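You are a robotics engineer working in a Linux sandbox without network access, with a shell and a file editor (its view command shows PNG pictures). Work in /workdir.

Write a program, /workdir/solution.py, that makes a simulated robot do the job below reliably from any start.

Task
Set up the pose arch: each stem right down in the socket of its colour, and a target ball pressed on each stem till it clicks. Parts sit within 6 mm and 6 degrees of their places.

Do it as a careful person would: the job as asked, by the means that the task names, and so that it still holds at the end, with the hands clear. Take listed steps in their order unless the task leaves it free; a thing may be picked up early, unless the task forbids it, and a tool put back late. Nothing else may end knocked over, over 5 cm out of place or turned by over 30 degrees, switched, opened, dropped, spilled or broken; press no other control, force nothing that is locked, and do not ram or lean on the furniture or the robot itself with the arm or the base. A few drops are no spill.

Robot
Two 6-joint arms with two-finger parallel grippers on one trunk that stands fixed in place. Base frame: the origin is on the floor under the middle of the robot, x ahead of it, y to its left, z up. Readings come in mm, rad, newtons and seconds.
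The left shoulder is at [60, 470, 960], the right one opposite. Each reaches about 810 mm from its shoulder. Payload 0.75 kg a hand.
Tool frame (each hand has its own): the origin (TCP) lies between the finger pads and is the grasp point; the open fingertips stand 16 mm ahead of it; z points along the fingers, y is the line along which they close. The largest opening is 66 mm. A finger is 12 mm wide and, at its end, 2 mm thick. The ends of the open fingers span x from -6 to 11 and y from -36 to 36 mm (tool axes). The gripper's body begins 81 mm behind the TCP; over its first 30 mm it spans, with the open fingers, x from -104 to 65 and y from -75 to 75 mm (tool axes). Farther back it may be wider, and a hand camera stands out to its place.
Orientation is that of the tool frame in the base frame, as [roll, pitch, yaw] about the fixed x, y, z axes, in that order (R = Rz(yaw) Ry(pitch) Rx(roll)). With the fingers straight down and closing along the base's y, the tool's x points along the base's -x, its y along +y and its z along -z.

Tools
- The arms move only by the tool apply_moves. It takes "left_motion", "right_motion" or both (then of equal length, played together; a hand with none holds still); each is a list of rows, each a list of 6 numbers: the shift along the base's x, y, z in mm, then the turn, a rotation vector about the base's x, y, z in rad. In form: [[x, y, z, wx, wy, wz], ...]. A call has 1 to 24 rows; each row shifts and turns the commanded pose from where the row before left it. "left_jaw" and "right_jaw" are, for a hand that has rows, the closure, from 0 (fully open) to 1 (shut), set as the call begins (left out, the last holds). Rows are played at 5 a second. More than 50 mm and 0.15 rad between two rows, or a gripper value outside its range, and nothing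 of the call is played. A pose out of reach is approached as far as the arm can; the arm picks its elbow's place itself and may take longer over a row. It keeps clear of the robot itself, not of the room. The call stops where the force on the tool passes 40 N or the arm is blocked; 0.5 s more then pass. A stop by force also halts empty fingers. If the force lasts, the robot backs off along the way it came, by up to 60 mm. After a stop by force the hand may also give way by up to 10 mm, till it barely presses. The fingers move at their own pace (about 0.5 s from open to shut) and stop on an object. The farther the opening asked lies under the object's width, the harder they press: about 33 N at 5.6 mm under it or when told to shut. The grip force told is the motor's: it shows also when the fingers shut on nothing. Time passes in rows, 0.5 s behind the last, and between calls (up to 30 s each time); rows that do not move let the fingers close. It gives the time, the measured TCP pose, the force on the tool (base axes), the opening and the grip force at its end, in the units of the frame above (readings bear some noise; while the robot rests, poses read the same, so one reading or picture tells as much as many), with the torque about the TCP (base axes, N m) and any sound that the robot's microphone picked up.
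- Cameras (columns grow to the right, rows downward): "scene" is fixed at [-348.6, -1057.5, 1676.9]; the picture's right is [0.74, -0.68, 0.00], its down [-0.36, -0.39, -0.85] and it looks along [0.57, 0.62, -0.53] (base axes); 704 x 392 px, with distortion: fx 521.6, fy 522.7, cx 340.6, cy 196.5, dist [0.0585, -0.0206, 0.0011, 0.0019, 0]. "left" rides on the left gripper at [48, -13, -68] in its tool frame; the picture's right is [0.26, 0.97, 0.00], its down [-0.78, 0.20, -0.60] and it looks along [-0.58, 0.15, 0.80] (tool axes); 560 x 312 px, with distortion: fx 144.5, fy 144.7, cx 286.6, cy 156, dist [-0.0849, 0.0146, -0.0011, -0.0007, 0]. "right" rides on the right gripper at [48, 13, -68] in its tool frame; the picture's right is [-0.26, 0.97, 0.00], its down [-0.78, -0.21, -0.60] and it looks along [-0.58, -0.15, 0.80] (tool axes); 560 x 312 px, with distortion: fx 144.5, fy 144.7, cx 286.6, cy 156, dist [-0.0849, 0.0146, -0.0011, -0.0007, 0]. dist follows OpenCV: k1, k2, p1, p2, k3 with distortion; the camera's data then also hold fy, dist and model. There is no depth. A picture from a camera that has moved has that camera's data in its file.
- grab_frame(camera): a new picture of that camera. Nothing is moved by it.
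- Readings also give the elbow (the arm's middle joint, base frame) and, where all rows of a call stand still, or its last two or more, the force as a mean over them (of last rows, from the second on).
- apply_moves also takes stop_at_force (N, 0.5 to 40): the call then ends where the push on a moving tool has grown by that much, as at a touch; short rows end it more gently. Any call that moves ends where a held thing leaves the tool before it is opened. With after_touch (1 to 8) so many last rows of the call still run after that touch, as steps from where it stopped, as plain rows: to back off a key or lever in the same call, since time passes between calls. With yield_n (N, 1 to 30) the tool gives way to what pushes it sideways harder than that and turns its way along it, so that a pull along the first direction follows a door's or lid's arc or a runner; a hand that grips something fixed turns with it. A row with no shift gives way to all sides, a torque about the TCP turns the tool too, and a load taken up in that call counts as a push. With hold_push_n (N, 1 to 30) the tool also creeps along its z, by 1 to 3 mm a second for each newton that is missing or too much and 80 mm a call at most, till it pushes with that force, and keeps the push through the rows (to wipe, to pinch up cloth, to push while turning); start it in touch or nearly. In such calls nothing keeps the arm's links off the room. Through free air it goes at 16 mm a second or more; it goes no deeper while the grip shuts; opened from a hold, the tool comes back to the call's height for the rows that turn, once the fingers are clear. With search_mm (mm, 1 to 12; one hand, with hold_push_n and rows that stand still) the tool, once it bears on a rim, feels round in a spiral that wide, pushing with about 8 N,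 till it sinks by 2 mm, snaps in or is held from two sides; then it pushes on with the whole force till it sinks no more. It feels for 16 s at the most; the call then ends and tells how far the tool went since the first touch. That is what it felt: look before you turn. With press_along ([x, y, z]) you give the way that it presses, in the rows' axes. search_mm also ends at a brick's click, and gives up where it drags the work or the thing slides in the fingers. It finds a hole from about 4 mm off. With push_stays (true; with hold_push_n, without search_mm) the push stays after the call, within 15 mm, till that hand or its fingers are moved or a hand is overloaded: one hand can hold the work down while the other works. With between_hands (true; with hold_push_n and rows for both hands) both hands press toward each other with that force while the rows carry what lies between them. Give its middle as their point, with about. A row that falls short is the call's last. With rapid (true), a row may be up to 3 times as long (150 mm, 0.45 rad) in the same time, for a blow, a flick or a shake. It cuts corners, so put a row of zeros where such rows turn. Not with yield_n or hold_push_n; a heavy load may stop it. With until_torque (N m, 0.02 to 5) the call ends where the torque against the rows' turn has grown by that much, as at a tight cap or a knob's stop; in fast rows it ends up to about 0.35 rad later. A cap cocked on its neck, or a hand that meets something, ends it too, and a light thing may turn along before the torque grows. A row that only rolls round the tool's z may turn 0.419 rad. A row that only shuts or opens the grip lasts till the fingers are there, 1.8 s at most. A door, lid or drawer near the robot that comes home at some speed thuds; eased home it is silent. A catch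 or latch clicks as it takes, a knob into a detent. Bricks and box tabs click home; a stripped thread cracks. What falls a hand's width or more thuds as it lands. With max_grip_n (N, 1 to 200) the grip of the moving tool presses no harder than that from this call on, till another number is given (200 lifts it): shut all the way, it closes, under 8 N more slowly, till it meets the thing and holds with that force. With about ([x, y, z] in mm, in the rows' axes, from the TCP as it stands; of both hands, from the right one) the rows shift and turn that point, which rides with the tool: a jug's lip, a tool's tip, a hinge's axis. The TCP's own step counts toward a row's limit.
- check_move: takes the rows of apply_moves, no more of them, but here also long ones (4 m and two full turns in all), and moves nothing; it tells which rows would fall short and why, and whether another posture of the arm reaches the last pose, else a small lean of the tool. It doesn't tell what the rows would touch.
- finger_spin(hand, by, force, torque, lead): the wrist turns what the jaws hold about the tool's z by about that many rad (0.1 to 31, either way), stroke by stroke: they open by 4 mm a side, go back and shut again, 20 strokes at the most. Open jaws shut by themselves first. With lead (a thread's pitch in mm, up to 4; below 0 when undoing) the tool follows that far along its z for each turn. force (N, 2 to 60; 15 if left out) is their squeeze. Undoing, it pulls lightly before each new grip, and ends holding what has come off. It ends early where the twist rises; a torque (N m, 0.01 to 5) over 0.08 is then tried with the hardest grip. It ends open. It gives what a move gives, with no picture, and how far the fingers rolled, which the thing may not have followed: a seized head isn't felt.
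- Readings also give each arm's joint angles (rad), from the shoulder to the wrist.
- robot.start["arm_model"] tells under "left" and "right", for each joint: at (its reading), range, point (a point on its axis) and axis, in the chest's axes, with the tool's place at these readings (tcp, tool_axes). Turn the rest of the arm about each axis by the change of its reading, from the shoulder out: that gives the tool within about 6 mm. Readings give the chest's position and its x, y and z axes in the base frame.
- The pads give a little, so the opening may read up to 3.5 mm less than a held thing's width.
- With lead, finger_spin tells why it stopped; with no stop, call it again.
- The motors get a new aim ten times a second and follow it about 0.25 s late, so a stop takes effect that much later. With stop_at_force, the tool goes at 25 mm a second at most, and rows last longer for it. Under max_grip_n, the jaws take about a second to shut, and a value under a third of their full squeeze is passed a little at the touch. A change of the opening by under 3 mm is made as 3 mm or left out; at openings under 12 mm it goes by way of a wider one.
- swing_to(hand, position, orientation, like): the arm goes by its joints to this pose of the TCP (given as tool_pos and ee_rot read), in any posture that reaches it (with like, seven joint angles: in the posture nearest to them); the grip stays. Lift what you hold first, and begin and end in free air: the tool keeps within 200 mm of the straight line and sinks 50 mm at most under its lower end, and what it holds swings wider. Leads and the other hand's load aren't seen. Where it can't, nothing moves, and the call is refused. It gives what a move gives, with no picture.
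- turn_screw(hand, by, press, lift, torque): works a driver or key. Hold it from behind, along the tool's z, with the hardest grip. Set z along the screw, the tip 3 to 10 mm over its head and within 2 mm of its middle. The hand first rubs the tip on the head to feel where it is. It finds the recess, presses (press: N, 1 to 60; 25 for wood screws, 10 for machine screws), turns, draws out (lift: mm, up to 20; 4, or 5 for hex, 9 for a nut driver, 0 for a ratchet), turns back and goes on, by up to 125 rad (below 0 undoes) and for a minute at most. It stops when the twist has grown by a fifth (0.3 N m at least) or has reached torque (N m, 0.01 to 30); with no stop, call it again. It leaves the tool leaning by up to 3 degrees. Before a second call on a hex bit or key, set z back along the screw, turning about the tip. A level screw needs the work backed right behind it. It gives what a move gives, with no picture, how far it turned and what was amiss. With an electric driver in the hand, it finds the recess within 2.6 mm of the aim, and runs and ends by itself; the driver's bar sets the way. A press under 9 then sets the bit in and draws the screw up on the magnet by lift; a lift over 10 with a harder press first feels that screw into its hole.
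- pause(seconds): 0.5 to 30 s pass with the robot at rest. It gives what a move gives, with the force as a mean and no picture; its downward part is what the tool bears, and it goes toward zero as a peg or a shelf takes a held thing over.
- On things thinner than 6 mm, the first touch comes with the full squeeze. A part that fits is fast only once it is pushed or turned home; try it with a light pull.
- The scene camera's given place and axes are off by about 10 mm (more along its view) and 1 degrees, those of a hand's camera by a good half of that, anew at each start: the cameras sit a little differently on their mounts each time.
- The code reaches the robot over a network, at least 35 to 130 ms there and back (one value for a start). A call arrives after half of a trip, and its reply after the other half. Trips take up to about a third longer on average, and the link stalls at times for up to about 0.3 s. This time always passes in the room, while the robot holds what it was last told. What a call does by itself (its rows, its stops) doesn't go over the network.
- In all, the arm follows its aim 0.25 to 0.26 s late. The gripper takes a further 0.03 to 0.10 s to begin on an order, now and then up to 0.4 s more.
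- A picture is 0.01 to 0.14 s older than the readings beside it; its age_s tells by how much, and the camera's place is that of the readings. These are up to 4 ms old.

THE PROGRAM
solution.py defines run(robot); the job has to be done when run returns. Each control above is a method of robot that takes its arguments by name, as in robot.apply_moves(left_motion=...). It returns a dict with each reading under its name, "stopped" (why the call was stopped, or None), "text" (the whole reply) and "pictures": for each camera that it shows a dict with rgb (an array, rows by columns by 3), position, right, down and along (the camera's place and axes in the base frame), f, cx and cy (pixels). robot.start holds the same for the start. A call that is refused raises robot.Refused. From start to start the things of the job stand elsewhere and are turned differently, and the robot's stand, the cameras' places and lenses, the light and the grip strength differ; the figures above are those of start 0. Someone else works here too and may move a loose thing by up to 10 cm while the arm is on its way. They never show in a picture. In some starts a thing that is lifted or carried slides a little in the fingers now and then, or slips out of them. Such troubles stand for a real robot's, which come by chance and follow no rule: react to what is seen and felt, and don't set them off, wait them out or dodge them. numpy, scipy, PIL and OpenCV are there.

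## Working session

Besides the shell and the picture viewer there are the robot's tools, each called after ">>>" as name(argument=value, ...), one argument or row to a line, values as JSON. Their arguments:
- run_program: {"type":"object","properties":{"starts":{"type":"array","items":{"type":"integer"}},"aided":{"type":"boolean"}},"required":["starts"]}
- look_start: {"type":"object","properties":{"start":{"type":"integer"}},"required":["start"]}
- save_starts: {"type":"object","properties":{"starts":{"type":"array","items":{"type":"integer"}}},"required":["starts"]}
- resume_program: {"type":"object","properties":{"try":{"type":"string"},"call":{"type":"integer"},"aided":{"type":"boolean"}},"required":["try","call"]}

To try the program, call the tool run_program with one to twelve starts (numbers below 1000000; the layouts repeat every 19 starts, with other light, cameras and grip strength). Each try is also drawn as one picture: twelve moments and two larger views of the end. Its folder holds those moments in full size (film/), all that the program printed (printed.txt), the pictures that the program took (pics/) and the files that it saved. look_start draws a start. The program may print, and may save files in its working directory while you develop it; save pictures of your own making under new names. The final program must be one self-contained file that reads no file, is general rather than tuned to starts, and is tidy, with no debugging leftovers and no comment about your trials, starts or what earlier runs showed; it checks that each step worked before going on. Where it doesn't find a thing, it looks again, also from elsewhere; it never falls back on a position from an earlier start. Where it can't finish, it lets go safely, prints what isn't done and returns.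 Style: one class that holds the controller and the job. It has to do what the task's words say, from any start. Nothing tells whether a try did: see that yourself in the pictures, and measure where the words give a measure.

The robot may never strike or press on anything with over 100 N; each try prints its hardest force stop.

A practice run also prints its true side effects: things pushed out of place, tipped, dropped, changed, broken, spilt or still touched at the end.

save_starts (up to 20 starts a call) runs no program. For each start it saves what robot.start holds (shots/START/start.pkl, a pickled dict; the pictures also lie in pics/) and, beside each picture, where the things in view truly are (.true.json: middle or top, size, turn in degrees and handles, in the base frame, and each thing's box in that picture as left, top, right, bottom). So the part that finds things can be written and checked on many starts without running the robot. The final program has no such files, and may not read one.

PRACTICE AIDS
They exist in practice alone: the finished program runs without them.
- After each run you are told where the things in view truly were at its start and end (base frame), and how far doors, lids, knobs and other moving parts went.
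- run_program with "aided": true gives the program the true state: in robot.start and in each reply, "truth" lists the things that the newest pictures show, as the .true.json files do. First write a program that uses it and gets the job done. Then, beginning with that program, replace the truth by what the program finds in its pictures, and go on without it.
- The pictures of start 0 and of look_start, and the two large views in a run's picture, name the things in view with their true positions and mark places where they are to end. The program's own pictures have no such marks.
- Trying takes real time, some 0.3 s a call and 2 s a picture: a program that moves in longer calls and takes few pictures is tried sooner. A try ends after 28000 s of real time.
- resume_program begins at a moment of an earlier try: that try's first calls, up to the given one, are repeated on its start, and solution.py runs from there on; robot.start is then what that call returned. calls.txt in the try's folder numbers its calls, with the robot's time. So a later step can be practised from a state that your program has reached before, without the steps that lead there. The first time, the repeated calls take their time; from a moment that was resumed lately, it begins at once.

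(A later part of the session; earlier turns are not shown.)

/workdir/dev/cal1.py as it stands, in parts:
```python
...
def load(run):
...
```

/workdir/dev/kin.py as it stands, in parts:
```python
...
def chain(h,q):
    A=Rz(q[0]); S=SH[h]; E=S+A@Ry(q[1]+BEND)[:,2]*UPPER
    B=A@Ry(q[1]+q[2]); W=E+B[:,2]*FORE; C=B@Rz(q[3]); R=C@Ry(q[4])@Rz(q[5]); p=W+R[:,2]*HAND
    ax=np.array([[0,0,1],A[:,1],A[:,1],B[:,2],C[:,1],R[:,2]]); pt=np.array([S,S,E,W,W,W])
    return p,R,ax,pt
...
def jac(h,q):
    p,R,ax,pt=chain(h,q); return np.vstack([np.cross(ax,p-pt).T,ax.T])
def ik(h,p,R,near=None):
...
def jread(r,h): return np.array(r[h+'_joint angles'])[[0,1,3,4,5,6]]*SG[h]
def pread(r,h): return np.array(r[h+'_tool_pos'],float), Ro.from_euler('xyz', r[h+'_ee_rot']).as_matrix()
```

```bash
cd /workdir; cat dev/cal1.py dev/cal2.py dev/kerr.py dev/view.py
```

```text
import sys; sys.path.insert(0,'/workdir/dev')
import pickle
from vis import *
from view import grid
from kin import *
np.set_printoptions(precision=2, suppress=True, linewidth=200)
G0=dict(ax=140,zc=575,Rm=250,so=24,sl=30,lean=20,xl=-10,Rl=250,aw=50,Ra=224,za=575,px=120,py=360,pz=8,rkx=48,rky=240,rkz=6,cup=22,cupz=18,st=12,pin=8,pxo=0,axo=0)
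SOCK=['red','yellow','green','blue','purple']; STEM={'green':(180,124),'red':(225,84),'blue':(270,104),'purple':(315,84),'yellow':(360,104)}
def sockets(g):
    out={}
    for c,a in zip(SOCK,(-36,-18,0,18,36)):
        lean=abs(a)==18
        R=rx(a+np.sign(a)*g.get('d1' if lean else 'd2',0))@ry(-g['lean']*lean)@rz(np.sign(a)*lean*g.get('tw',0)); m=np.array([g['ax']+g['xl']*lean,0,g['zc']])+rx(a+np.sign(a)*lean*g.get('a1',0))[:,2]*(g['Rl'] if lean else g['Rm'])
        out[c]=(m,R)
    return out
def solids(g):
    S=[]
    for c,(m,R) in sockets(g).items(): S.append((c,box(m-R[:,2]*g['sl']/2,[g['so'],g['so'],g['sl']],R)))
    S.append(('plate',box([g['ax']+g['pxo'],0,740+g['pz']/2],[g['px'],g['py'],g['pz']])))
    a=np.arccos((740+g['pz']-g['za'])/g['Ra']); th=np.linspace(-a,a,41)
    S.append(('arch',np.array([[g['ax']+g['axo']+s*g['aw']/2,g['Ra']*np.sin(t),g['za']+g['Ra']*np.cos(t)] for s in(-1,1) for t in th])))
    S.append(('rack',box([0,270,740+g['rkz']/2],[g['rkx'],g['rky'],g['rkz']])))
    for c,(y,L) in STEM.items():
        S.append(('cup',box([0,y,746+g['cupz']/2],[g['cup'],g['cup'],g['cupz']])))
        S.append((c,box([0,y,746+(L-g['pin'])/2],[g['st'],g['st'],L-g['pin']])))
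    return S
def load(run):
    L=pickle.load(open(f'/workdir/runs/{run}/log.pkl','rb'))
    for t in L[0][1]['truth']:
        if t['name']=='green stem': O=np.array([t['centre'][0],t['centre'][1]-180,0])
    out=[]
    for tag,r,cmd in L[1:]:
        for h,p in r.get('pictures',{}).items():
            P=Pic(p); P.t=P.t-O; P.t0=P.t.copy(); P.O=O; P.h=h; P.r=r; P.cmd=cmd; P.run=run; P.tag=tag; out.append(P)
    return out
def edges(S):
    V=np.vstack([v for _,v in S]); o=0; E=[]; planes=[]
    for k,(n,v) in enumerate(S):
        eq,e=hull(v); planes.append(eq)
        E+=[(a+o,b+o,n1,n2,k) for a,b,n1,n2 in e]; o+=len(v)
    return V,E,planes
def samples(P,S,VEP,step=3):
    V,E,planes=VEP; A=[];B=[];F=[];K=[];SI=[];N=[]
    for a,b,n1,n2,k in E:
        m=(V[a]+V[b])/2; d=P.t-m; f1,f2=n1@d>0,n2@d>0
        if not(f1 or f2) or (f1 and f2 and n1@n2>0.9): continue
        L=np.linalg.norm(V[a]-V[b]); n=max(1,int(min(L/np.linalg.norm(d)*145*1.3,200)/step))
        f=(np.arange(n)+.5)/n
        A+=[a]*n;B+=[b]*n;F+=list(f);K+=[k]*n;SI+=[f1!=f2]*n;N+=[n1+n2]*n
    A,B,F,K,SI,N=map(np.array,(A,B,F,K,SI,N))
    X=V[A]+(V[B]-V[A])*F[:,None]
    uv=P.proj(X); C=(X-P.t)@P.R
    ok=P.inside(uv,3)&(C[:,2]>10)
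    ok[ok]=~hidden(X[ok],P.t,planes)
    A,B,F,K,SI,N,X,uv=[a[ok] for a in (A,B,F,K,SI,N,X,uv)]
    T=V[B]-V[A]; T/=np.linalg.norm(T,axis=1,keepdims=True)
    t=P.proj(X+0.1*T)-uv; t/=np.linalg.norm(t,axis=1,keepdims=True)+1e-12; n=np.c_[t[:,1],-t[:,0]]
    n*=np.sign(((P.proj(X+0.1*N)-uv)*n).sum(1)+1e-12)[:,None]
    from scipy.spatial import cKDTree
    pr=cKDTree(uv).query_pairs(3.5,output_type='ndarray'); i,j=pr.T; d=uv[i]-uv[j]
    bad=((A[i]!=A[j])|(B[i]!=B[j]))&(np.abs((n[i]*n[j]).sum(1))>0.9)&(np.abs((d*n[i]).sum(1))>0.3)&(np.abs((d*n[i]).sum(1))<2.7)
    ok=np.ones(len(uv),bool); ok[i[bad]]=False; ok[j[bad]]=False
    if 'ALL' in globals(): ok[:]=True
    return {k:v[ok] for k,v in dict(A=A,B=B,F=F,K=K,sil=SI,X=X,uv=uv,n=n,t=t).items()}
def draw(P,s,k=2,box=None):
    im=cv2.resize(P.rgb[...,::-1],None,fx=k,fy=k,interpolation=cv2.INTER_CUBIC); im=(255*(im/255.)**0.75).astype(np.uint8)
    for i,u in enumerate(s['uv']):
        c=(0,0,255) if 'w' in s and s['w'][i]<0.3 else (255,255,0)
        cv2.circle(im,tuple(((u+0.5)*k-0.5).round().astype(int)),1 if k>2 else 0,c,-1)
    if box: im=im[box[1]*k:box[3]*k,box[0]*k:box[2]*k]
    return im
def coarse(P,S,VEP):
    # colour silhouettes, rotation search
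    s=samples(P,S,VEP); names=np.array([S[k][0] for k in s['K']])
    pts=[];maps={}
    for c in SOCK:
        m=(names==c)&s['sil']
        if m.sum(): pts.append((c,s['X'][m],s['n'][m])); maps[c]=cv2.GaussianBlur(P.cls(c),(0,0),1.5)
    best=None; R0=P.R.copy(); t0=P.t.copy()
    rng=np.random.default_rng(0); mu=np.zeros(6); sd=np.array([.05,.05,.05,6,6,10.]); sd0=sd.copy()
    for it in range(9):
        Z=mu+sd*rng.normal(size=(300,6)); Rs=R0@rv(Z[:,:3]); ts=t0+Z[:,3:]@R0.T; sc=-((Z/sd0)**2).sum(1)*1.0
        for c,X,n in pts:
            uv=P.pc(np.einsum('knj,kji->kni',X[None]-ts[:,None],Rs))
            w=3 if it<4 else 2
            sc+=(samp(maps[c],uv-w*n)-samp(maps[c],uv+w*n)).sum(1)
        e=Z[np.argsort(-sc)[:20]]; mu=e[:10].mean(0); sd=0.5*sd+0.5*e.std(0)
    P.R=R0@rv(mu[:3]); P.t=t0+R0@mu[3:]
if __name__=='__main__':
    S=solids(G0); VEP=edges(S)
    Ps=load('005_start6'); ims=[]
    for P in Ps[0:52:9]:
        coarse(P,S,VEP); print(P.h,P.t-P.t0,np.degrees(vr(P.R@P.R0.T)))
        ims.append(draw(P,samples(P,S,VEP,2),2,(90,0,470,220)))
    cv2.imwrite('v/a.png',grid(ims,2))
from cal1 import *
from scipy.ndimage import gaussian_filter1d
import os
GAM=float(os.environ.get('GAM',1))
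def measure(P,s,S,R,sig):
    ts=np.arange(-R-2.5,R+2.6,0.5); uv=s['uv'][:,None]+ts[None,:,None]*s['n'][:,None]
    pr=sum(samp(P.im,uv+k*s['t'][:,None]) for k in(-1,0,1))/3
    g=gaussian_filter1d(pr,1.2,axis=1,order=1)*2; mag=np.sqrt((g**2).sum(2))
    pk=np.zeros_like(mag,bool); pk[:,5:-5]=((mag[:,1:-1]>=mag[:,:-2])&(mag[:,1:-1]>mag[:,2:]))[:,4:-4]
    sc=np.minimum(mag,25)**0.7*pk*(mag>3)*np.exp(-0.5*(ts/sig)**2)
    names=np.array([S[k][0] for k in s['K']])
    for c in SOCK:
        m=names==c
        if m.sum():
            cl=samp(P.maps[c],uv[m]); i=np.roll(cl,4,1); o=np.roll(cl,-5,1)
            sc[m]*=np.where(s['sil'][m][:,None],(i>0.5)*(o<0.5),(i>0.5)*(o>0.5))
    j=sc.argmax(1); I=np.arange(len(j)); ok=sc[I,j]>0; j=np.clip(j,2,len(ts)-3); b0=mag[I,j]
    gl=gaussian_filter1d(np.maximum(pr,0)**GAM,1.2,axis=1,order=1); mag=np.sqrt((gl**2).sum(2))
    j=j+np.stack([mag[I,j-1],mag[I,j],mag[I,j+1]]).argmax(0)-1
    a,b,c=mag[I,j-1],mag[I,j],mag[I,j+1]; off=ts[j]+0.25*(a-c)/np.minimum(a-2*b+c,-1e-6)
    w=ok*np.minimum(b0/12,1)*(samp(P.fm,s['uv'][:,None])[:,0]<0.1)
    s['m']=s['uv']+np.clip(off,-R-1,R+1)[:,None]*s['n']; s['w0']=w
def fingermask(Ps):
    for h in('left','right'):
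        for P in Ps:
            if P.h!=h: continue
            same=[Q for Q in Ps if Q.h==h and abs(Q.r[h+'_width']-P.r[h+'_width'])<3]
            v=np.array([cv2.GaussianBlur(Q.im.mean(2),(0,0),1)/np.percentile(Q.im,80) for Q in same])
            m=(v.max(0)<0.62).astype(np.uint8); m[:85]=0
            P.fm=cv2.dilate(cv2.morphologyEx(m,cv2.MORPH_OPEN,np.ones((3,3))),np.ones((7,7))).astype(np.float32)
            P.maps={c:P.cls(c) for c in SOCK}
def place(S,a):
    o=np.array([140,0,0]); R=rz(a[2])
    return [(n,(v-o)@R.T+o+[a[0],a[1],0]) if i<7 else (n,v) for i,(n,v) in enumerate(S)]
def res(P,s,V,d=None):
    X=V[s['A']]+(V[s['B']]-V[s['A']])*s['F'][:,None]
    R,t=(P.R,P.t) if d is None else (P.R@rv(d[:3]),P.t+d[3:])
    return ((P.pc((X-t)@R)-s['m'])*s['n']).sum(1)
EPS=np.array([1e-4]*3+[1e-2]*3)
def camjac(P,s,V,r): return np.stack([(res(P,s,V,np.eye(6)[i]*EPS[i])-r)/EPS[i] for i in range(6)],1)
def refine(P,S,VEP,sched=((5,3,2),(4,2,1.5),(3,1.5,1),(2,1,0.6))):
    for R,sig,c in sched:
        s=samples(P,S,VEP); measure(P,s,S,R,sig)
        for it in range(3):
            r=res(P,s,VEP[0]); J=camjac(P,s,VEP[0],r); w=s['w0']/(1+(r/c)**2)**2
            d=-np.linalg.solve(J.T@(J*w[:,None])+np.diag([1e3]*3+[0.02]*3),J.T@(w*r))
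            P.R=P.R@rv(d[:3]); P.t=P.t+d[3:]
    s['w']=w; P.s=s; return w.sum()
RUNS=['005_start6','005_start2','005_start13']
if __name__=='__main__':
    D={r:load(r) for r in RUNS}
    g=dict(G0); S0=solids(g); A={}
    for run,Ps in D.items():
        fingermask(Ps); out=[]
        for P in Ps:
            o=[]
            for S in (S0[:7],S0[6:][1:]):
                VEP=edges(S); P.R,P.t=P.R0.copy(),P.t0.copy()
                try: coarse(P,S,VEP); n=refine(P,S,VEP)
                except Exception as e: n=0
                o.append((n,P.R.copy(),P.t.copy()))
            P.o=o
            if min(o[0][0],o[1][0])>60:
                dR=o[1][1]@o[0][1].T; c=dR@([140,0,780]-o[0][2])+o[1][2]-[140,0,780]; out.append(np.r_[c,np.degrees(vr(dR))])
        print(run,len(out),np.median(out,0),np.std(out,0)); A[run]=np.median(out,0)[[0,1,5]]
    pickle.dump({r:(A[r],[P.o for P in D[r]]) for r in RUNS},open('/tmp/init.pkl','wb'))
import sys,pickle; sys.path.insert(0,'/workdir/dev')
from kin import *
from vis import rv,vr
from scipy.optimize import least_squares
np.set_printoptions(precision=2,suppress=True,linewidth=200)
g,L=pickle.load(open('/tmp/ba1.6.pkl','rb'))
def grav(h,q):
    p,R,ax,pt=chain(h,q)
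    M=[(0.8,(pt[1]+pt[2])/2,1),(0.75,(pt[2]+pt[3])/2,2),(0.8,pt[3]+R[:,2]*85-R[:,0]*8,5)]
    return np.array([sum(m*9.81e-3*np.cross(c-pt[j],[0,0,-1])@ax[j] for m,c,k in M if k>=j) for j in range(6)])
for run in sorted({l[0] for l in L}):
  for h in('left','right'):
    D=[l for l in L if l[0]==run and l[1]==h and l[7]>150]
    dat=[]
    for _,_,R,t,R0,t0,O,n,r,cmd in D:
        p,Rt=pread(r,h); q=ik(h,p,Rt,near=jread(r,h)); qc=ik(h,*cmd[h],near=q)
        dat.append((q,Rt.T@R0,Rt.T@(t0+O-p),R,t+O,grav(h,q),qc-q))
    Rc=dat[0][1]; tc=np.median([d[2] for d in dat],0)
    for mode in (0,1):
        def f(x):
            o=[]
            for q,_,_,R,t,G,e in dat:
                p,Rt=fk(h,q+x[:6]+(mode>0)*(x[12:18]*G*0.01))
                o.append(np.r_[(p+Rt@(tc+x[6:9])-t),np.degrees(vr(Rt@rv(x[9:12])@Rc@R.T))*3])
            return np.r_[np.ravel(o),x[:6]*10,x[6:9]*0.05,x[9:12]*100,x[12:]*0.1]
        s=least_squares(f,np.zeros(18),loss='soft_l1'); x=s.x; r=s.fun[:6*len(dat)].reshape(-1,6)/[1,1,1,3,3,3]
        print(run,h,len(dat),'off',np.degrees(x[:6]),'cam',x[6:9],np.degrees(x[9:12]),'sag',x[12:],'res',1.48*np.median(np.abs(r),0))
    if run.endswith('6') : 
        for rr,d in list(zip(r,dat))[:14]: print('   ',rr,d[0],d[5],1000*d[6])
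import pickle,sys,numpy as np,cv2
def pics(path):
    L=pickle.load(open(path,'rb')); out=[]
    for tag,r,cmd in L[1:]:
        for c,p in r.get('pictures',{}).items(): out.append((tag,c,p))
    return out
def up(p,k=2,g=0.75,box=None):
    im=p['rgb'][...,::-1]
    if box: im=im[box[1]:box[3],box[0]:box[2]]
    im=cv2.resize(im,None,fx=k,fy=k,interpolation=cv2.INTER_CUBIC)
    return (255*(im/255.)**g).astype(np.uint8)
def grid(ims,n):
    H=max(i.shape[0] for i in ims);W=max(i.shape[1] for i in ims)
    ims=[cv2.copyMakeBorder(i,0,H-i.shape[0],0,W-i.shape[1],cv2.BORDER_CONSTANT) for i in ims]
    ims=list(ims)+[ims[0]*0]*(-len(ims)%n)
    return np.vstack([np.hstack(ims[i:i+n]) for i in range(0,len(ims),n)])
```

```bash
cd /workdir; python -c "
import pickle
g,L=pickle.load(open('/tmp/ba1.6.pkl','rb'));print({k:round(float(v),2) for k,v in g.items()})"; cat dev/fing2.py; cat dev/e1.py; python -c "
import json
d=json.load(open('shots/0/pics/000_scene.true.json')) if 0 else None
"; ls shots/0 shots/0/pics; cat shots/0/pics/*scene*.true.json | head -c 5000; cd /workdir; python dev/kerr.py | grep off
```

```text
{'ax': 139.83, 'd1': -0.23, 'd2': -0.44, 'tw': -0.04, 'a1': -0.02, 'zc': 591.8, 'Rm': 241.41, 'so': 24.43, 'sl': 44.0, 'lean': 17.83, 'xl': -9.8, 'Rl': 239.88, 'aw': 51.83, 'Ra': 209.86, 'za': 591.28, 'px': 118.46, 'py': 347.8, 'pz': 9.37, 'rkx': 49.43, 'rky': 249.35, 'rkz': 6.0, 'cup': 21.47, 'cupz': 19.83, 'st': 11.56, 'pin': 9.34, 'pxo': -0.45, 'axo': -0.06, 'dy': -19.85, 'yaw': -0.04}
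from fing import *
Ps=getpics(); cal1.ALL=1
G=[]
for k in range(6):
    for i in (0,2,4,6):
        A=[P for P in Ps[26*k:26*k+26] if abs(P.w-Ps[26*k+i].w)<3]; P=A[0]; P.w=np.mean([a.w for a in A]); P.v=np.max([a.im.mean(2) for a in A],0)*.5+np.mean([a.im.mean(2) for a in A],0)*.5; P.kk=k; P.t00=P.t.copy(); G.append(P)
g=dict(F0,xa1=8,xb1=16); keys=list(g); D=np.zeros((6,6))
for it,R in enumerate([6,5,4,3,2,2,2]):
    M=[]
    for P in G:
        if P.w<5: continue
        S=fing(g,P.w); V,E,pl=edges(S); s=samples(P,S,(V,E,pl),3)
        ts=np.arange(-R-2,R+2.1,.5); uv=s['uv'][:,None]+ts[None,:,None]*s['n'][:,None]
        pr=samp(P.v,uv); gr=gaussian_filter1d(np.maximum(pr,0)**1.6,1.2,axis=1,order=1); j=gr[:,3:-3].argmax(1)+3; I=np.arange(len(j))
        a,b,c=gr[I,j-1],gr[I,j],gr[I,j+1]; off=ts[j]+0.25*(a-c)/np.minimum(a-2*b+c,-1e-6)
        ok=s['sil']&(s['X'][:,2]>-24)&(pr[:,-1]-pr[:,0]>25)&(np.abs(off)<R)
        s['m']=s['uv']+off[:,None]*s['n']; M.append((P,{k:v[ok] for k,v in s.items()}))
    def f(x):
        gg=dict(zip(keys,x)); d=x[len(keys):].reshape(6,6); o=[]
        for P,s in M:
            V=np.vstack([v for _,v in fing(gg,P.w)]); X=V[s['A']]+(V[s['B']]-V[s['A']])*s['F'][:,None]
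            o.append(((P.pc((X-P.t-d[P.kk,:3])@(rv(d[P.kk,3:])@P.R))-s['m'])*s['n']).sum(1))
        return np.r_[np.concatenate(o),((D+d)*[1,1,1,500,500,500]).ravel()*0.7,(x[:len(keys)]-list(F0.values()))*0.05]
    r=least_squares(f,np.r_[list(g.values()),np.zeros(36)],loss='soft_l1',f_scale=0.5,max_nfev=8,x_scale='jac')
    g=dict(zip(keys,r.x)); d=r.x[len(keys):].reshape(6,6); D+=d
    for P in G: P.t=P.t+d[P.kk,:3]; P.R=rv(d[P.kk,3:])@P.R
print({k:round(float(v),2) for k,v in g.items()},np.median(np.abs(r.fun))); print(D*[1,1,1,57,57,57])
ims=[]
for P in G[0:3]+G[12:15]:
    S=fing(g,P.w); s=samples(P,S,edges(S),3); P.rgb=np.repeat(P.v[...,None],3,2).clip(0,255).astype(np.uint8); ims.append(draw(P,s,3,(200,90,380,230)))
cv2.imwrite('v/a.png',grid(ims,3))
def run(robot):
    d=Dev(robot)
    X,Y=370,50
    def at(h,target,R,dist,tag,jaw=None):
        # put target at distance dist from camera, 12 deg past tool z toward camera side
        cam=np.array([47.6,-12.6 if h=='left' else 12.6,-68.4]); a=np.radians(-8)
        pt=cam+dist*np.array([np.sin(a),0,np.cos(a)])
        p=np.array(target)-R@pt
        d.go(h,p,R,tag=tag,jaw=jaw,still=2)
        q,Q=d.pose(h); d.go(h,p+(p-q)*0.7,R,tag=tag,still=2)
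        d.snap(h,tag)
    d.go('right',[330,-250,1000],DOWN,tag='a')
    h='left'
    d.go(h,[X,Y+200,980],DOWN)
    at(h,[X,Y+180,868],DOWN,55,'gstem')
    d.go(h,[X+40,Y+100,980],DOWN)
    at(h,[X+140,Y,825],DOWN,90,'gre')
    at(h,[X+140,Y,825],DOWN,60,'gre')
    d.go(h,[X+140,Y+50,950],DOWN)
    at(h,[X+130,Y+75,815],rx(-18)@ry(-15)@DOWN,65,'yel')
    d.go(h,[X+140,Y+120,950],DOWN)
    at(h,[X+140,Y+145,785],rx(-36)@DOWN,70,'red')
    d.go(h,[X+140,Y+120,950],DOWN)
    at(h,[X+140,Y+145,785],rz(-70)@ry(-50)@DOWN,110,'redside')
    at(h,[X+140,Y+60,805],rz(-70)@ry(-30)@DOWN,130,'redside')
    at(h,[X+140,Y+60,805],ry(-45)@DOWN,120,'front')
    d.go(h,[X,Y+300,1000],DOWN)
    h='right'
    at(h,[X+130,Y-75,815],rx(18)@ry(-15)@DOWN,65,'blu')
    d.go(h,[X+140,Y-120,950],DOWN)
    at(h,[X+140,Y-145,785],rx(36)@DOWN,70,'pur')
    d.go(h,[X+140,Y-120,950],DOWN)
    at(h,[X+140,Y-145,785],rz(70)@ry(-50)@DOWN,110,'purside')
    at(h,[X+140,Y-60,805],ry(-45)@DOWN,120,'front')
    d.go(h,[X,Y-250,900],DOWN)
    at(h,[370,-250,765],DOWN,95,'pegball')
    at(h,[370,-300,750],rz(60)@ry(-40)@DOWN,95,'peg')
    d.go(h,[X,Y-250,900],DOWN)
    for a in (0,):
        d.go(h,[450,-240,850],DOWN)
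        at(h,[450,-240,753],rz(30)@DOWN,92,'ball')
        d.go(h,[450,-240,850],DOWN)
        at(h,[450,-240,753],rz(30)@ry(-45)@DOWN,92,'ball')
        d.go(h,[450,-240,850],DOWN)
    d.save()
shots/0:
pics
start.pkl

shots/0/pics:
000_left.json
000_left.png
000_left.true.json
000_right.json
000_right.png
000_right.true.json
000_scene.json
000_scene.png
000_scene.true.json
{"time_s": 0.0, "things": [{"name": "red stem", "centre": [420.0, 225.0, 788.0], "size": [12.0, 12.0, 84.0], "yaw": -90.0, "tilt": 0, "foot_top_z": [746.0, 830.0], "box": [241, 178, 247, 197]}, {"name": "yellow stem", "centre": [420.0, 360.0, 798.0], "size": [12.0, 12.0, 104.0], "yaw": -90.0, "tilt": 0, "foot_top_z": [746.0, 850.0], "box": [218, 158, 226, 180]}, {"name": "green stem", "centre": [420.0, 180.0, 808.0], "size": [12.0, 12.0, 124.0], "yaw": -90.0, "tilt": 0, "foot_top_z": [746.0, 870.0], "box": [248, 172, 256, 202]}, {"name": "blue stem", "centre": [420.0, 270.0, 798.0], "size": [12.0, 12.0, 104.0], "yaw": -90.0, "tilt": 0, "foot_top_z": [746.0, 850.0], "box": [233, 167, 240, 191]}, {"name": "purple stem", "centre": [420.0, 315.0, 788.0], "size": [12.0, 12.0, 84.0], "yaw": -90.0, "tilt": 0, "foot_top_z": [746.0, 830.0], "box": [226, 167, 233, 186]}, {"name": "target ball", "centre": [426.0, -65.0, 753.0], "size": [28.0, 28.0, 38.0], "yaw": 165.0, "tilt": 75, "foot_top_z": [734.0, 771.0], "box": [295, 231, 308, 242]}, {"name": "target ball", "centre": [525.0, -237.0, 752.0], "size": [28.0, 28.0, 38.0], "yaw": -175.0, "tilt": 75, "foot_top_z": [730.0, 775.0], "box": [361, 244, 371, 257]}, {"name": "target ball", "centre": [536.0, -266.0, 753.0], "size": [28.0, 28.0, 38.0], "yaw": 131.0, "tilt": 75, "foot_top_z": [732.0, 773.0], "box": [371, 247, 381, 260]}, {"name": "target ball", "centre":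 [595.0, -309.0, 753.0], "size": [28.0, 28.0, 38.0], "yaw": 128.0, "tilt": 75, "foot_top_z": [734.0, 771.0], "box": [395, 247, 408, 257]}, {"name": "target ball", "centre": [612.0, -478.0, 753.0], "size": [28.0, 28.0, 38.0], "yaw": 84.0, "tilt": 75, "foot_top_z": [734.0, 771.0], "box": [446, 274, 460, 285]}]}005_start13 left 24 off [ 0.36  0.9  -1.42  0.38  2.77  1.67] cam [-0.93  0.68  5.88] [0.07 0.36 0.02] sag [0. 0. 0. 0. 0. 0.] res [1.42 1.67 1.26 0.35 0.35 0.23]
005_start13 left 24 off [ 0.33  1.68 -0.42  0.45  2.9   1.6 ] cam [-0.31  0.94  4.94] [0.09 0.49 0.01] sag [-0.   -0.11 -0.69 -1.89 -0.27  2.79] res [1.27 1.64 0.74 0.37 0.29 0.16]
005_start13 right 25 off [-0.25 -0.67  1.26  1.46 -2.   -0.  ] cam [ 0.01  1.7  -1.07] [-0.23 -0.14 -0.  ] sag [0. 0. 0. 0. 0. 0.] res [0.71 0.88 0.76 0.08 0.15 0.11]
005_start13 right 25 off [-0.25 -0.92  0.06  1.5  -2.07 -0.03] cam [-0.48  1.72 -1.13] [-0.23 -0.23 -0.  ] sag [-0.    0.04  0.67  0.72 -0.01 -2.25] res [0.68 0.57 0.49 0.1  0.14 0.1 ]
005_start2 left 23 off [ 0.9  -0.59  0.83 -3.2  -1.46 -1.06] cam [-5.62  2.13 -3.21] [-0.14 -0.31 -0.01] sag [0. 0. 0. 0. 0. 0.] res [1.15 0.8  1.22 0.15 0.17 0.05]
005_start2 left 23 off [ 0.89 -1.06  0.17 -3.16 -1.64 -1.11] cam [-6.15  2.23 -2.62] [-0.07 -0.36 -0.01] sag [-0.    0.05  0.52  0.55  0.28 -0.06] res [1.06 0.76 0.92 0.19 0.16 0.09]
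005_start2 right 24 off [ 0.06  0.48 -0.3  -0.63  0.47 -3.42] cam [-5.23 -7.27  8.75] [-0.5  -0.25 -0.03] sag [0. 0. 0. 0. 0. 0.] res [0.43 0.64 0.54 0.14 0.22 0.17]
005_start2 right 24 off [ 0.06  0.84 -0.18 -0.67  0.49 -3.43] cam [-4.96 -7.17  8.56] [-0.52 -0.12 -0.03] sag [ 0.   -0.07 -0.1  -1.09 -0.5   1.87] res [0.41 0.58 0.31 0.2  0.2  0.18]
005_start6 left 26 off [ 1.02 -0.29  0.45 -3.02 -0.42 -4.42] cam [ 0.89  1.   -1.93] [ 0.08 -0.01 -0.04] sag [0. 0. 0. 0. 0. 0.] res [0.79 0.57 0.58 0.08 0.09 0.08]
005_start6 left 26 off [ 1.03 -0.46 -0.7  -3.05 -0.46 -4.38] cam [ 0.72  0.93 -1.82] [ 0.07  0.   -0.04] sag [ 0.    0.01  0.69  0.13 -0.74  0.14] res [0.61 0.39 0.35 0.15 0.13 0.1 ]
005_start6 right 25 off [-0.01  0.53 -0.58 -0.11  0.61 -0.48] cam [ 1.78 -3.81  1.3 ] [ 0.39 -0.22 -0.  ] sag [0. 0. 0. 0. 0. 0.] res [0.47 0.39 0.45 0.15 0.09 0.09]
005_start6 right 25 off [-0.01  0.61  0.14 -0.09  0.69 -0.51] cam [ 1.94 -3.9   1.45] [ 0.41 -0.21 -0.  ] sag [ 0.   -0.01 -0.43 -0.25  0.2  -0.35] res [0.51 0.44 0.3  0.1  0.12 0.13]
```

View /workdir/start0/pics/000_scene.png

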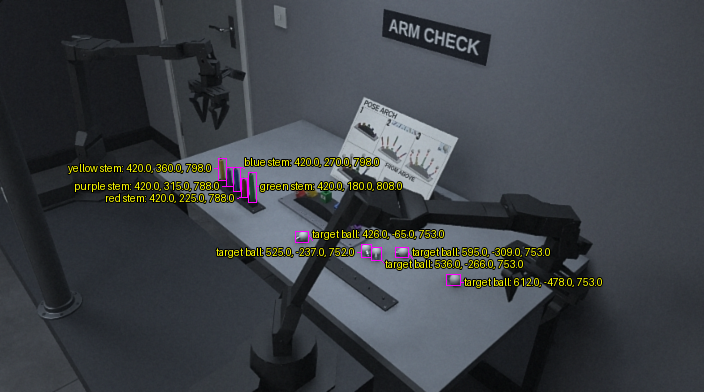

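```bash
cd /workdir; cat > /tmp/k.py <<'E'
import sys,pickle; sys.path.insert(0,'/workdir/dev')
from kin import *
np.set_printoptions(precision=2,suppress=True,linewidth=200)
def grav(h,q):
    p,R,ax,pt=chain(h,q)
    M=[(0.8,(pt[1]+pt[2])/2,1),(0.75,(pt[2]+pt[3])/2,2),(0.8,pt[3]+R[:,2]*85-R[:,0]*8,5)]
    return np.array([sum(m*9.81e-3*np.cross(c-pt[j],[0,0,-1])@ax[j] for m,c,k in M if k>=j) for j in range(6)])
for run in ['005_start6','005_start2','005_start13']:
    L=pickle.load(open(f'runs/{run}/log.pkl','rb'))
    for h in('left','right'):
        E=[];T=[];G=[]
        for tag,r,cmd in L[1:]:
            if h not in r.get('pictures',{}): continue
            q=ik(h,*pread(r,h),near=jread(r,h)); qc=ik(h,*cmd[h],near=q)
            J=jac(h,q); J[:3]/=1000
            T.append(J.T@np.r_[r[h+'_contact_force'],r[h+'_wrist_torque']]); E.append(qc-q); G.append(grav(h,q))
        E,T,G=map(np.array,(E,T,G)); o=[]
        for j in range(6):
            A=np.c_[T[:,j],G[:,j]]; x=np.linalg.lstsq(A,E[:,j],rcond=None)[0]; o.append((-1/x[0],x[1]*1000,1000*np.std(E[:,j]-A@x),np.median(np.abs(T[:,j]))))
        o=np.array(o); print(run,h,'K',o[:,0].round(),'sag',o[:,1],'res',o[:,2],'fric',o[:,3])
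for s in range(19):
    st=pickle.load(open(f'shots/{s}/start.pkl','rb')); print(s,st['left_tool_pos'],st['right_tool_pos'],st['left_ee_rot'],st['chest position'])
E
python /tmp/k.py
```

```text
005_start6 left K [-588. -182.  229.  -70. -341.   21.] sag [    0.      -0.49    -2.72     9.58   -49.89 -2020.85] res [ 7.45 17.08 19.   20.26 19.74 18.47] fric [0.28 0.65 2.48 0.12 2.04 0.08]
005_start6 right K [ 8822.   327.   287.   -18. -6235.    12.] sag [  0.    -0.51  -1.67  18.91  13.15 535.05] res [ 5.26 15.63 16.32 21.11 19.4  21.4 ] fric [0.47 1.14 2.58 0.19 1.8  0.07]
005_start2 left K [  2136.    246.    307.   -111. -16325.     26.] sag [  0.    -1.12   0.29  12.62   1.59 127.28] res [ 5.32 15.12 22.81 17.82 21.88 17.14] fric [0.42 0.65 2.1  0.13 1.49 0.06]
005_start2 right K [-731.  195.  287.  -31.  607.   22.] sag [  0.    -0.4   -0.03  -9.67  14.23 188.96] res [ 4.52 15.35 16.42 23.29 23.27 24.21] fric [0.7  1.22 2.36 0.28 1.59 0.06]
005_start13 left K [ -868.   838.   354.   -88. -2908.     7.] sag [   0.     -0.75   -3.64   15.67   24.47 -197.6 ] res [ 5.55 12.71 16.   18.13 16.54 18.08] fric [0.35 0.5  2.07 0.13 1.56 0.05]
005_start13 right K [-713. 2157.  340.   56.  533.    9.] sag [  0.    -0.34  -2.88  21.44 -19.85  97.42] res [ 4.92 17.69 29.82 23.18 28.45 22.74] fric [0.79 0.51 2.3  0.16 1.67 0.04]
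0 [306.2, 177.7, 1077.4] [414.6, -768.1, 982.8] [3.128, -0.012, 3.14] [0.0, -0.1, 960.0]
1 [343.1, 83.8, 987.7] [308.6, -172.8, 1101.4] [3.122, -0.014, 3.138] [0.2, 0.1, 960.1]
2 [389.4, 227.1, 1014.5] [331.8, -119.0, 1037.8] [3.128, -0.017, 3.14] [-0.1, -0.1, 960.1]
3 [405.0, 249.2, 1034.5] [345.0, -70.2, 1034.3] [3.131, -0.017, 3.14] [-0.0, 0.1, 959.9]
4 [337.4, 103.6, 988.6] [310.5, -169.5, 1086.3] [3.124, -0.012, 3.138] [0.1, 0.0, 960.0]
5 [301.8, 185.6, 1099.1] [337.5, -100.7, 1017.8] [3.126, -0.014, 3.14] [0.0, 0.0, 960.0]
6 [333.2, 116.7, 1043.5] [315.8, -158.7, 1060.4] [3.126, -0.014, 3.136] [0.1, -0.2, 959.8]
7 [322.1, 145.8, 1024.9] [260.8, -126.0, 1072.2] [3.124, -0.014, 3.14] [0.0, -0.2, 960.1]
8 [341.9, 241.7, 1091.4] [336.1, -104.6, 988.6] [3.127, -0.016, 3.14] [-0.2, -0.2, 960.1]
9 [337.3, 247.6, 1065.6] [283.3, -54.3, 1056.7] [3.131, -0.014, 3.138] [0.0, 0.1, 959.9]
10 [341.9, 239.9, 1016.9] [341.1, -88.0, 1025.6] [3.131, -0.018, 3.138] [-0.1, 0.1, 960.0]
11 [456.0, 391.3, 1039.3] [350.7, -28.2, 1022.7] [3.134, -0.023, 3.14] [-0.0, 0.0, 960.2]
12 [339.5, 98.3, 1039.1] [402.9, -284.7, 1046.4] [3.123, -0.014, 3.138] [-0.1, -0.1, 960.0]
13 [305.2, 179.9, 1072.9] [283.3, -53.6, 1058.9] [3.126, -0.014, 3.14] [-0.1, 0.1, 960.0]
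14 [302.3, 184.8, 1075.1] [332.4, -117.4, 1048.5] [3.126, -0.014, 3.14] [-0.1, 0.0, 960.0]
15 [274.8, 92.6, 1057.2] [268.9, -104.9, 1068.4] [3.122, -0.012, 3.138] [0.0, 0.1, 959.9]
16 [415.8, 329.3, 1049.5] [279.4, -71.4, 1062.2] [3.135, -0.019, 3.138] [-0.1, -0.1, 960.1]
17 [330.8, 125.7, 989.3] [334.3, -111.8, 988.7] [3.124, -0.014, 3.138] [-0.0, 0.1, 960.1]
18 [425.2, 239.5, 989.3] [337.4, -100.3, 1016.6] [3.131, -0.017, 3.14] [-0.1, -0.3, 960.1]
```

```bash
cd /workdir; cat > /tmp/b.py <<'E'
import json,glob,numpy as np,pickle
LAY=[(420,0),(370,-100),(370,0),(320,0),(420,-50),(370,50),(320,0),(370,-50),(420,50),(470,100),(420,50),(420,100),(370,-50),(420,50),(420,50),(420,-50),(370,50),(470,0),(370,50)]
out=[]
for s in range(19):
    B={}
    for f in glob.glob(f'shots/{s}/pics/*.true.json'):
        for t in json.load(open(f))['things']:
            if t['name']=='target ball': B[tuple(t['centre'])]=(t['yaw'],t['tilt'])
    print(s,LAY[s],' '.join(f'({c[0]:.0f},{c[1]:.0f},{c[2]-740:.0f};{v[0]:.0f},{v[1]:.0f})' for c,v in sorted(B.items())))
    out.append((LAY[s],B))
pickle.dump(out,open('/workdir/dev/layouts.pkl','wb'))
E
python /tmp/b.py; cat dev/fing.py
```

```text
0 (420, 0) (426,-65,13;165,75) (525,-237,12;-175,75) (536,-266,13;131,75) (595,-309,13;128,75) (612,-478,13;84,75)
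1 (370, -100) (304,-364,13;152,75) (393,-146,13;-114,75) (418,-273,13;33,75) (436,-415,13;-36,75) (500,-433,13;110,75)
2 (370, 0) (278,-406,13;114,75) (302,-233,13;-93,75) (335,-82,13;10,75) (461,-233,13;73,75) (553,-303,13;116,75)
3 (320, 0) (267,-123,13;82,75) (300,-291,19;-66,75) (349,-50,13;39,75) (357,-374,13;99,75) (476,-307,13;151,75)
4 (420, -50) (349,-485,13;126,75) (365,-269,13;-115,75) (472,-383,12;-32,75) (513,-398,13;136,75) (539,-318,13;12,75)
5 (370, 50) (262,-263,12;94,75) (284,-63,13;162,75) (290,-210,13;88,75) (370,-250,25;90,0) (450,-240,13;123,75)
6 (320, 0) (269,-113,13;-95,75) (275,-423,13;86,75) (406,-391,13;154,75) (439,-255,13;-30,75) (475,-312,13;66,75)
7 (370, -50) (282,-271,13;-129,75) (300,-422,13;-41,75) (352,-294,19;-69,75) (358,-354,19;68,75) (481,-305,13;1,75)
8 (420, 50) (336,-358,13;175,75) (343,-212,13;-15,75) (383,-266,14;121,91) (477,-379,13;-43,75) (483,-213,13;-44,75)
9 (470, 100) (403,-203,13;75,75) (414,65,13;44,75) (452,-262,19;-14,75) (541,-358,13;-91,75) (592,-231,13;6,75)
10 (420, 50) (487,-104,15;-130,102) (517,-226,12;-85,75) (524,-184,12;51,75) (548,-435,13;164,75) (601,-338,13;124,75)
11 (420, 100) (339,-30,13;-81,75) (345,-172,13;164,75) (441,-14,13;-171,75) (534,-261,13;-89,75) (618,-209,13;131,75)
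12 (370, -50) (279,-456,13;135,75) (431,-336,13;-99,75) (524,-306,13;163,75) (546,-468,13;-147,75) (575,-534,13;9,75)
13 (420, 50) (335,-58,13;-52,75) (338,-247,13;-142,75) (435,-312,19;85,75) (472,-63,13;-104,75) (613,-298,13;-67,75)
14 (420, 50) (309,-343,13;173,75) (337,-161,13;-130,75) (348,-396,13;-9,75) (426,-101,14;80,91) (519,-192,13;-76,75)
15 (420, -50) (326,-272,13;-128,75) (366,-389,13;180,75) (399,-173,13;-102,75) (553,-304,13;-82,75) (620,-301,13;-47,75)
16 (370, 50) (304,-236,13;8,75) (336,-14,13;132,75) (355,-174,19;65,75) (470,-229,13;20,75) (506,-286,13;-160,75)
17 (470, 0) (406,-395,13;10,75) (409,-330,13;-14,75) (474,-68,13;-136,75) (589,-287,13;-119,75) (597,-381,13;44,75)
18 (370, 50) (292,-322,13;139,75) (295,-119,13;59,75) (332,-318,13;37,75) (390,-171,18;5,63) (581,-250,13;-40,75)
from cal1 import *
import cal1
from scipy.ndimage import gaussian_filter1d
from scipy.optimize import least_squares
MOUNT={('005_start13','left'):([-0.6,.8,5.4],[.08,.42,0]),('005_start13','right'):([-0.2,1.7,-1.1],[-.23,-.18,0]),('005_start2','left'):([-5.9,2.2,-2.9],[-.1,-.33,0]),('005_start2','right'):([-5.1,-7.2,8.6],[-.5,-.2,0]),('005_start6','left'):([.8,1,-1.9],[.08,0,0]),('005_start6','right'):([1.85,-3.85,1.4],[.4,-.2,0])}
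F0=dict(zt=16,xa=6,xb=6,t0=2,y0=0,xa1=14,xb1=14,t1=26,y1=0)
def fing(g,w):
    S=[]
    for s in(-1,1):
        V=[(x,s*(w/2+y),g['zt']) for x in(-g['xa'],g['xb']) for y in(g['y0'],g['t0'])]+[(x,s*(w/2+y),-30) for x in(-g['xa1'],g['xb1']) for y in(g['y1'],g['t1'])]
        S.append(('f',np.array(V,float)))
    return S
def getpics():
    out=[]
    for run in('005_start6','005_start2','005_start13'):
        Ps=load(run)
        for h in('left','right'):
            A=[P for P in Ps if P.h==h]; T=[]
            for P in A:
                p,R=pread(P.r,h); T.append((R.T@P.R0,R.T@(P.t0+P.O-p)))
            U,_,W=np.linalg.svd(np.mean([t[0] for t in T],0)); Rc=U@W; tc=np.median([t[1] for t in T],0)
            print(h,tc,np.degrees(vr(Rc)),Rc.round(4).tolist())
            for P in A: P.R=rv(np.radians(MOUNT[run,h][1]))@Rc; P.t=tc+MOUNT[run,h][0]; P.w=P.r[h+'_width']; out.append(P)
    return out
if __name__=='__main__':
    Ps=getpics(); cal1.ALL=1; ims=[]
    for k in (0,26,78):
      for i in (0,2,4):
        A=[P for P in Ps[k:k+26] if abs(P.w-Ps[k+i].w)<3]; P=A[0]; P.rgb=np.mean([a.rgb for a in A],0).astype(np.uint8)
        S=fing(F0,P.w); s=samples(P,S,edges(S),4); P.rgb=(255*(P.rgb/255)**0.7).astype(np.uint8); ims.append(draw(P,s,2,(150,70,430,312)))
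    cv2.imwrite('v/a.png',grid(ims,3))
```

```bash
cd /workdir; cat > /tmp/k.py <<'E'
import sys,pickle; sys.path.insert(0,'/workdir/dev')
from kin import *
np.set_printoptions(precision=2,suppress=True,linewidth=200)
def grav(h,q):
    p,R,ax,pt=chain(h,q)
    M=[(0.8,(pt[1]+pt[2])/2,1),(0.75,(pt[2]+pt[3])/2,2),(0.8,pt[3]+R[:,2]*85-R[:,0]*8,5)]
    return np.array([sum(m*9.81e-3*np.cross(c-pt[j],[0,0,-1])@ax[j] for m,c,k in M if k>=j) for j in range(6)])
for run in ['006_start6','007_start2']:
    L=pickle.load(open(f'runs/{run}/log.pkl','rb'))
    print(len(L))
    for h in('left','right'):
        E=[];T=[];G=[];F=[];JJ=[];last=None
        for tag,r,cmd in L[1:]:
            if last is not None and np.allclose(cmd[h][0],last): continue
            last=cmd[h][0]
            q=ik(h,*pread(r,h),near=jread(r,h)); qc=ik(h,*cmd[h],near=q)
            J=jac(h,q); J[:3]/=1000
            F.append(np.r_[r[h+'_contact_force'],r[h+'_wrist_torque']]); JJ.append(J)
            T.append(J.T@F[-1]); E.append(qc-q); G.append(grav(h,q))
        if len(E)<10: continue
        E,T,G,F=map(np.array,(E,T,G,F)); o=[]
        for j in range(6):
            A=np.c_[T[:,j],G[:,j]]; x=np.linalg.lstsq(A,E[:,j],rcond=None)[0]; o.append((-1/x[0],x[1]*1000,1000*np.std(E[:,j]-A@x),np.median(np.abs(T[:,j]))))
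        o=np.array(o); print(run,h,len(E),'K',o[:,0].round(),'sag',o[:,1],'res',o[:,2],'fric',o[:,3])
        for i in range(5,len(E),len(E)//10): print('   ',1000*E[i],T[i],F[i])
E
python /tmp/k.py; cat solution.py | tail -40
```

```text
import sys; sys.path.insert(0,'/workdir/dev')
from base import *
def run(robot):
    d=Dev(robot); X,Y=layout(robot)
    d.goq('right',[ik('right',np.array([330,-420,1020.]),DOWN)[0]])
    h='left'; out=[]
    q0=np.array([-0.8,0.65,1.1,0.5,0.7,-0.9]); 
    r=robot.swing_to(hand=h,position=list(fk(h,q0)[0]),orientation=list(Ro.from_matrix(fk(h,q0)[1]).as_euler('xyz')),like=list(np.insert(q0*SG[h],2,0)))
    print(r['text']); d.last=r; d.cmd[h]=fk(h,q0); print(1000*(d.q(h)-q0))
    tri=np.r_[np.arange(1,41),np.arange(39,-1,-1),np.arange(1,41)]
    for k in tri:
        q=q0+k*np.array([1,2,2,2,2,2])*1e-3
        d.goq(h,[q],still=0,quiet=True); out.append((q,d.q(h),ik(h,*d.pose(h),near=d.q(h)),d.last[h+'_contact_force'],d.last[h+'_wrist_torque'],d.last['time']))
    pickle.dump(out,open('out.pkl','wb'))Traceback (most recent call last):
  File "/tmp/k.py", line 9, in <module>
    L=pickle.load(open(f'runs/{run}/log.pkl','rb'))
                  ~~~~^^^^^^^^^^^^^^^^^^^^^^^^^^^^
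FileNotFoundError: [Errno 2] No such file or directory: 'runs/006_start6/log.pkl'
```

```bash
cd /workdir; ls runs/006_start6 runs/007_start2; cat > /tmp/k.py <<'E'
import sys,pickle; sys.path.insert(0,'/workdir/dev')
from kin import *
np.set_printoptions(precision=2,suppress=True,linewidth=200)
L=pickle.load(open('runs/007_start2/out.pkl','rb'))
E=[];T=[]
for q,qj,qm,F,M,t in L:
    J=jac('left',qm); J[:3]/=1000; E.append(q-qm); T.append(J.T@np.r_[F,M])
E,T=np.array(E),np.array(T)
for i in list(range(0,120,4)): print(i,1000*E[i],T[i],L[i][3],L[i][4])
for j in range(6):
    A=np.c_[T[:,j],np.ones(len(T))]; x=np.linalg.lstsq(A,E[:,j],rcond=None)[0]; print(-1/x[0],x[1]*1000,1000*np.std(E[:,j]-A@x))
E
python /tmp/k.py
```

```text
runs/006_start6:
calls.txt
film
film.png
out.pkl
pics
printed.txt
solution.py

runs/007_start2:
calls.txt
film
film.png
out.pkl
pics
printed.txt
solution.py
0 [ -1.21 -10.09 -12.3    3.13  -4.08   2.34] [ 0.8  -0.32  0.94  0.03  0.97  0.01] [-3.3, 4.3, 0.8] [0.12, 0.13, 0.05]
4 [  2.66 -11.05  -4.67   4.66  -3.99   2.63] [ 0.43 -0.61  0.39  0.    0.5  -0.05] [-2.6, 3.0, 0.9] [-0.06, -0.03, 0.03]
8 [ 6.23 -9.59 -3.8   1.93 -3.89  7.9 ] [-0.52 -2.05 -1.61  0.04 -0.5  -0.1 ] [0.6, -1.8, 3.3] [0.03, 0.13, 0.13]
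12 [  5.37 -12.08  -5.68   6.3   -5.57  -4.07] [ 0.53 -0.22  1.29 -0.03  1.02  0.05] [-4.8, 5.2, 0.6] [-0.03, -0.03, -0.09]
16 [  5.52 -11.74  -6.14   4.31  -5.57   1.65] [ 0.19 -0.45  0.88 -0.14  0.81 -0.07] [-4.3, 3.8, 1.0] [-0.06, 0.02, 0.04]
20 [  8.92 -12.37  -3.81  -1.86  -9.01   7.2 ] [ 0.26 -0.76  0.64 -0.12  0.68 -0.09] [-4.1, 3.8, 1.4] [-0.14, -0.03, 0.01]
24 [ 5.65 -7.89 -9.96  0.51  3.21 -1.69] [ 0.37 -1.23 -0.32  0.04  0.2  -0.07] [-1.3, 1.7, 2.1] [-0.07, 0.06, 0.03]
28 [ 5.1  -9.02 -5.46 11.72 -0.91 -3.09] [ 0.3  -1.38 -0.62  0.05  0.11 -0.11] [-0.6, 0.8, 2.4] [0.0, 0.1, 0.13]
32 [ 4.69 -8.58 -6.69  8.07 -2.4   1.38] [-0.22 -1.25 -0.33 -0.1   0.19 -0.11] [-1.9, 0.8, 2.3] [-0.03, 0.11, 0.11]
36 [  4.12  -6.01 -11.73   9.14   6.5   -2.12] [-0.21 -2.11 -1.59  0.23 -0.45  0.01] [1.0, -1.2, 3.3] [0.03, 0.06, 0.01]
40 [  5.29  -9.66 -10.56   1.72  -4.81   1.78] [ 0.83  0.08  1.35 -0.14  0.98 -0.09] [-4.2, 4.8, 0.5] [-0.15, -0.05, 0.0]
44 [  1.37 -18.32 -18.24  -0.34  -0.03   2.69] [ 0.75  1.23  2.02 -0.12  1.08  0.05] [-4.0, 4.7, -1.3] [-0.04, -0.08, -0.09]
48 [ -1.77 -25.12 -13.91   4.43  -7.99  -1.28] [ 0.29  1.58  1.26 -0.13  0.51  0.01] [-0.7, 1.0, -2.2] [0.11, 0.05, 0.06]
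52 [ -5.85 -34.18 -15.28   1.66  -3.02   0.23] [-0.18  1.54  0.16  0.01 -0.34  0.05] [2.8, -2.6, -2.8] [0.14, -0.03, 0.05]
56 [ -4.86 -37.48 -14.43   2.54  -7.63  -6.58] [ 0.59  2.86  1.81 -0.15  0.4   0.04] [0.4, 1.0, -4.6] [-0.03, -0.07, -0.07]
60 [ -3.38 -37.76 -10.65   0.49  -2.5   -0.37] [-0.12  1.75 -0.56  0.02 -0.93  0.04] [6.3, -5.2, -3.3] [0.08, 0.11, -0.01]
64 [ -5.35 -35.48 -14.93   0.37  -1.01  -3.56] [ 0.35  1.75 -0.58  0.22 -0.86  0.11] [6.9, -4.8, -3.2] [0.16, 0.02, -0.01]
68 [ -4.97 -40.02 -11.93   1.8   -8.97  -7.31] [ 0.42  2.59  1.53 -0.12  0.28  0.04] [0.7, 0.4, -4.2] [-0.04, -0.1, -0.06]
72 [ -5.87 -36.04 -13.    -0.92  -2.44  -1.06] [-1.19  2.07 -0.18 -0.14 -0.92  0.07] [4.4, -5.9, -3.6] [0.05, -0.06, -0.04]
76 [ -5.57 -38.26 -18.15   0.58  -7.38  -4.95] [ 0.54  2.85  1.53 -0.11  0.21  0.03] [1.6, -0.1, -4.6] [-0.06, -0.07, -0.08]
80 [ -6.63 -34.51 -12.66   5.21  -6.38  -3.87] [-0.24  1.71  0.37 -0.11 -0.24  0.02] [2.6, -2.7, -2.6] [0.07, 0.07, 0.02]
84 [ -1.83 -26.15  -5.87   6.15  -4.06  -3.68] [-0.07  0.02 -1.19  0.09 -0.9  -0.  ] [4.6, -3.9, -0.2] [-0.03, 0.05, -0.04]
88 [  1.77 -17.68  -3.82   7.91  -3.68  -0.75] [-0.47 -0.65 -0.37 -0.07 -0.16 -0.05] [-0.8, -0.3, 0.9] [-0.08, -0.03, 0.01]
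92 [ 5.36 -9.52 -8.55  1.79  2.35  1.21] [-0.68 -1.23 -0.86 -0.01 -0.24  0.  ] [-0.3, -1.2, 2.1] [0.08, 0.12, 0.04]
96 [  5.1  -12.99  -5.23   6.84  -7.85  -2.62] [ 0.01 -0.29  1.54 -0.31  1.17 -0.11] [-6.7, 5.4, 0.8] [-0.14, -0.01, 0.03]
100 [  4.91 -10.96 -13.56   5.02   5.78   0.44] [-0.38 -1.45 -1.74  0.17 -0.75  0.  ] [2.9, -3.2, 2.2] [0.1, 0.12, 0.06]
104 [  6.09 -11.67 -10.12   0.15  -2.78   2.34] [ 0.54 -0.51  0.86 -0.04  0.77  0.02] [-3.8, 4.3, 1.2] [-0.1, 0.01, -0.11]
108 [  4.66  -7.45 -10.16  -1.15   1.08   3.48] [ 0.23 -1.39 -0.28  0.13  0.22  0.03] [-1.9, 2.1, 2.4] [-0.05, -0.02, -0.08]
112 [ 3.55 -5.63 -9.76  9.43  2.09 -1.85] [-0.58 -0.23  0.34 -0.15  0.23 -0.03] [-2.6, 0.8, 0.5] [-0.04, -0.07, 0.02]
116 [ 6.59 -6.84 -7.73  0.77 -0.64  1.72] [-0.24 -1.64 -1.4   0.19 -0.42  0.02] [1.4, -1.6, 2.6] [0.08, 0.11, 0.03]
1009.1583953297064 1.5640833346356828 4.883280779755348
138.5757135978197 -18.730753693150543 4.667753087387965
751.7947984647271 -9.939204491003746 4.350374785513487
203.29964705103757 3.2997192851790325 3.0216343088266644
349.97064376433565 -2.208063225912792 3.5729497858298993
42.920561193300635 -0.27663077710587763 3.4717584367566685
```

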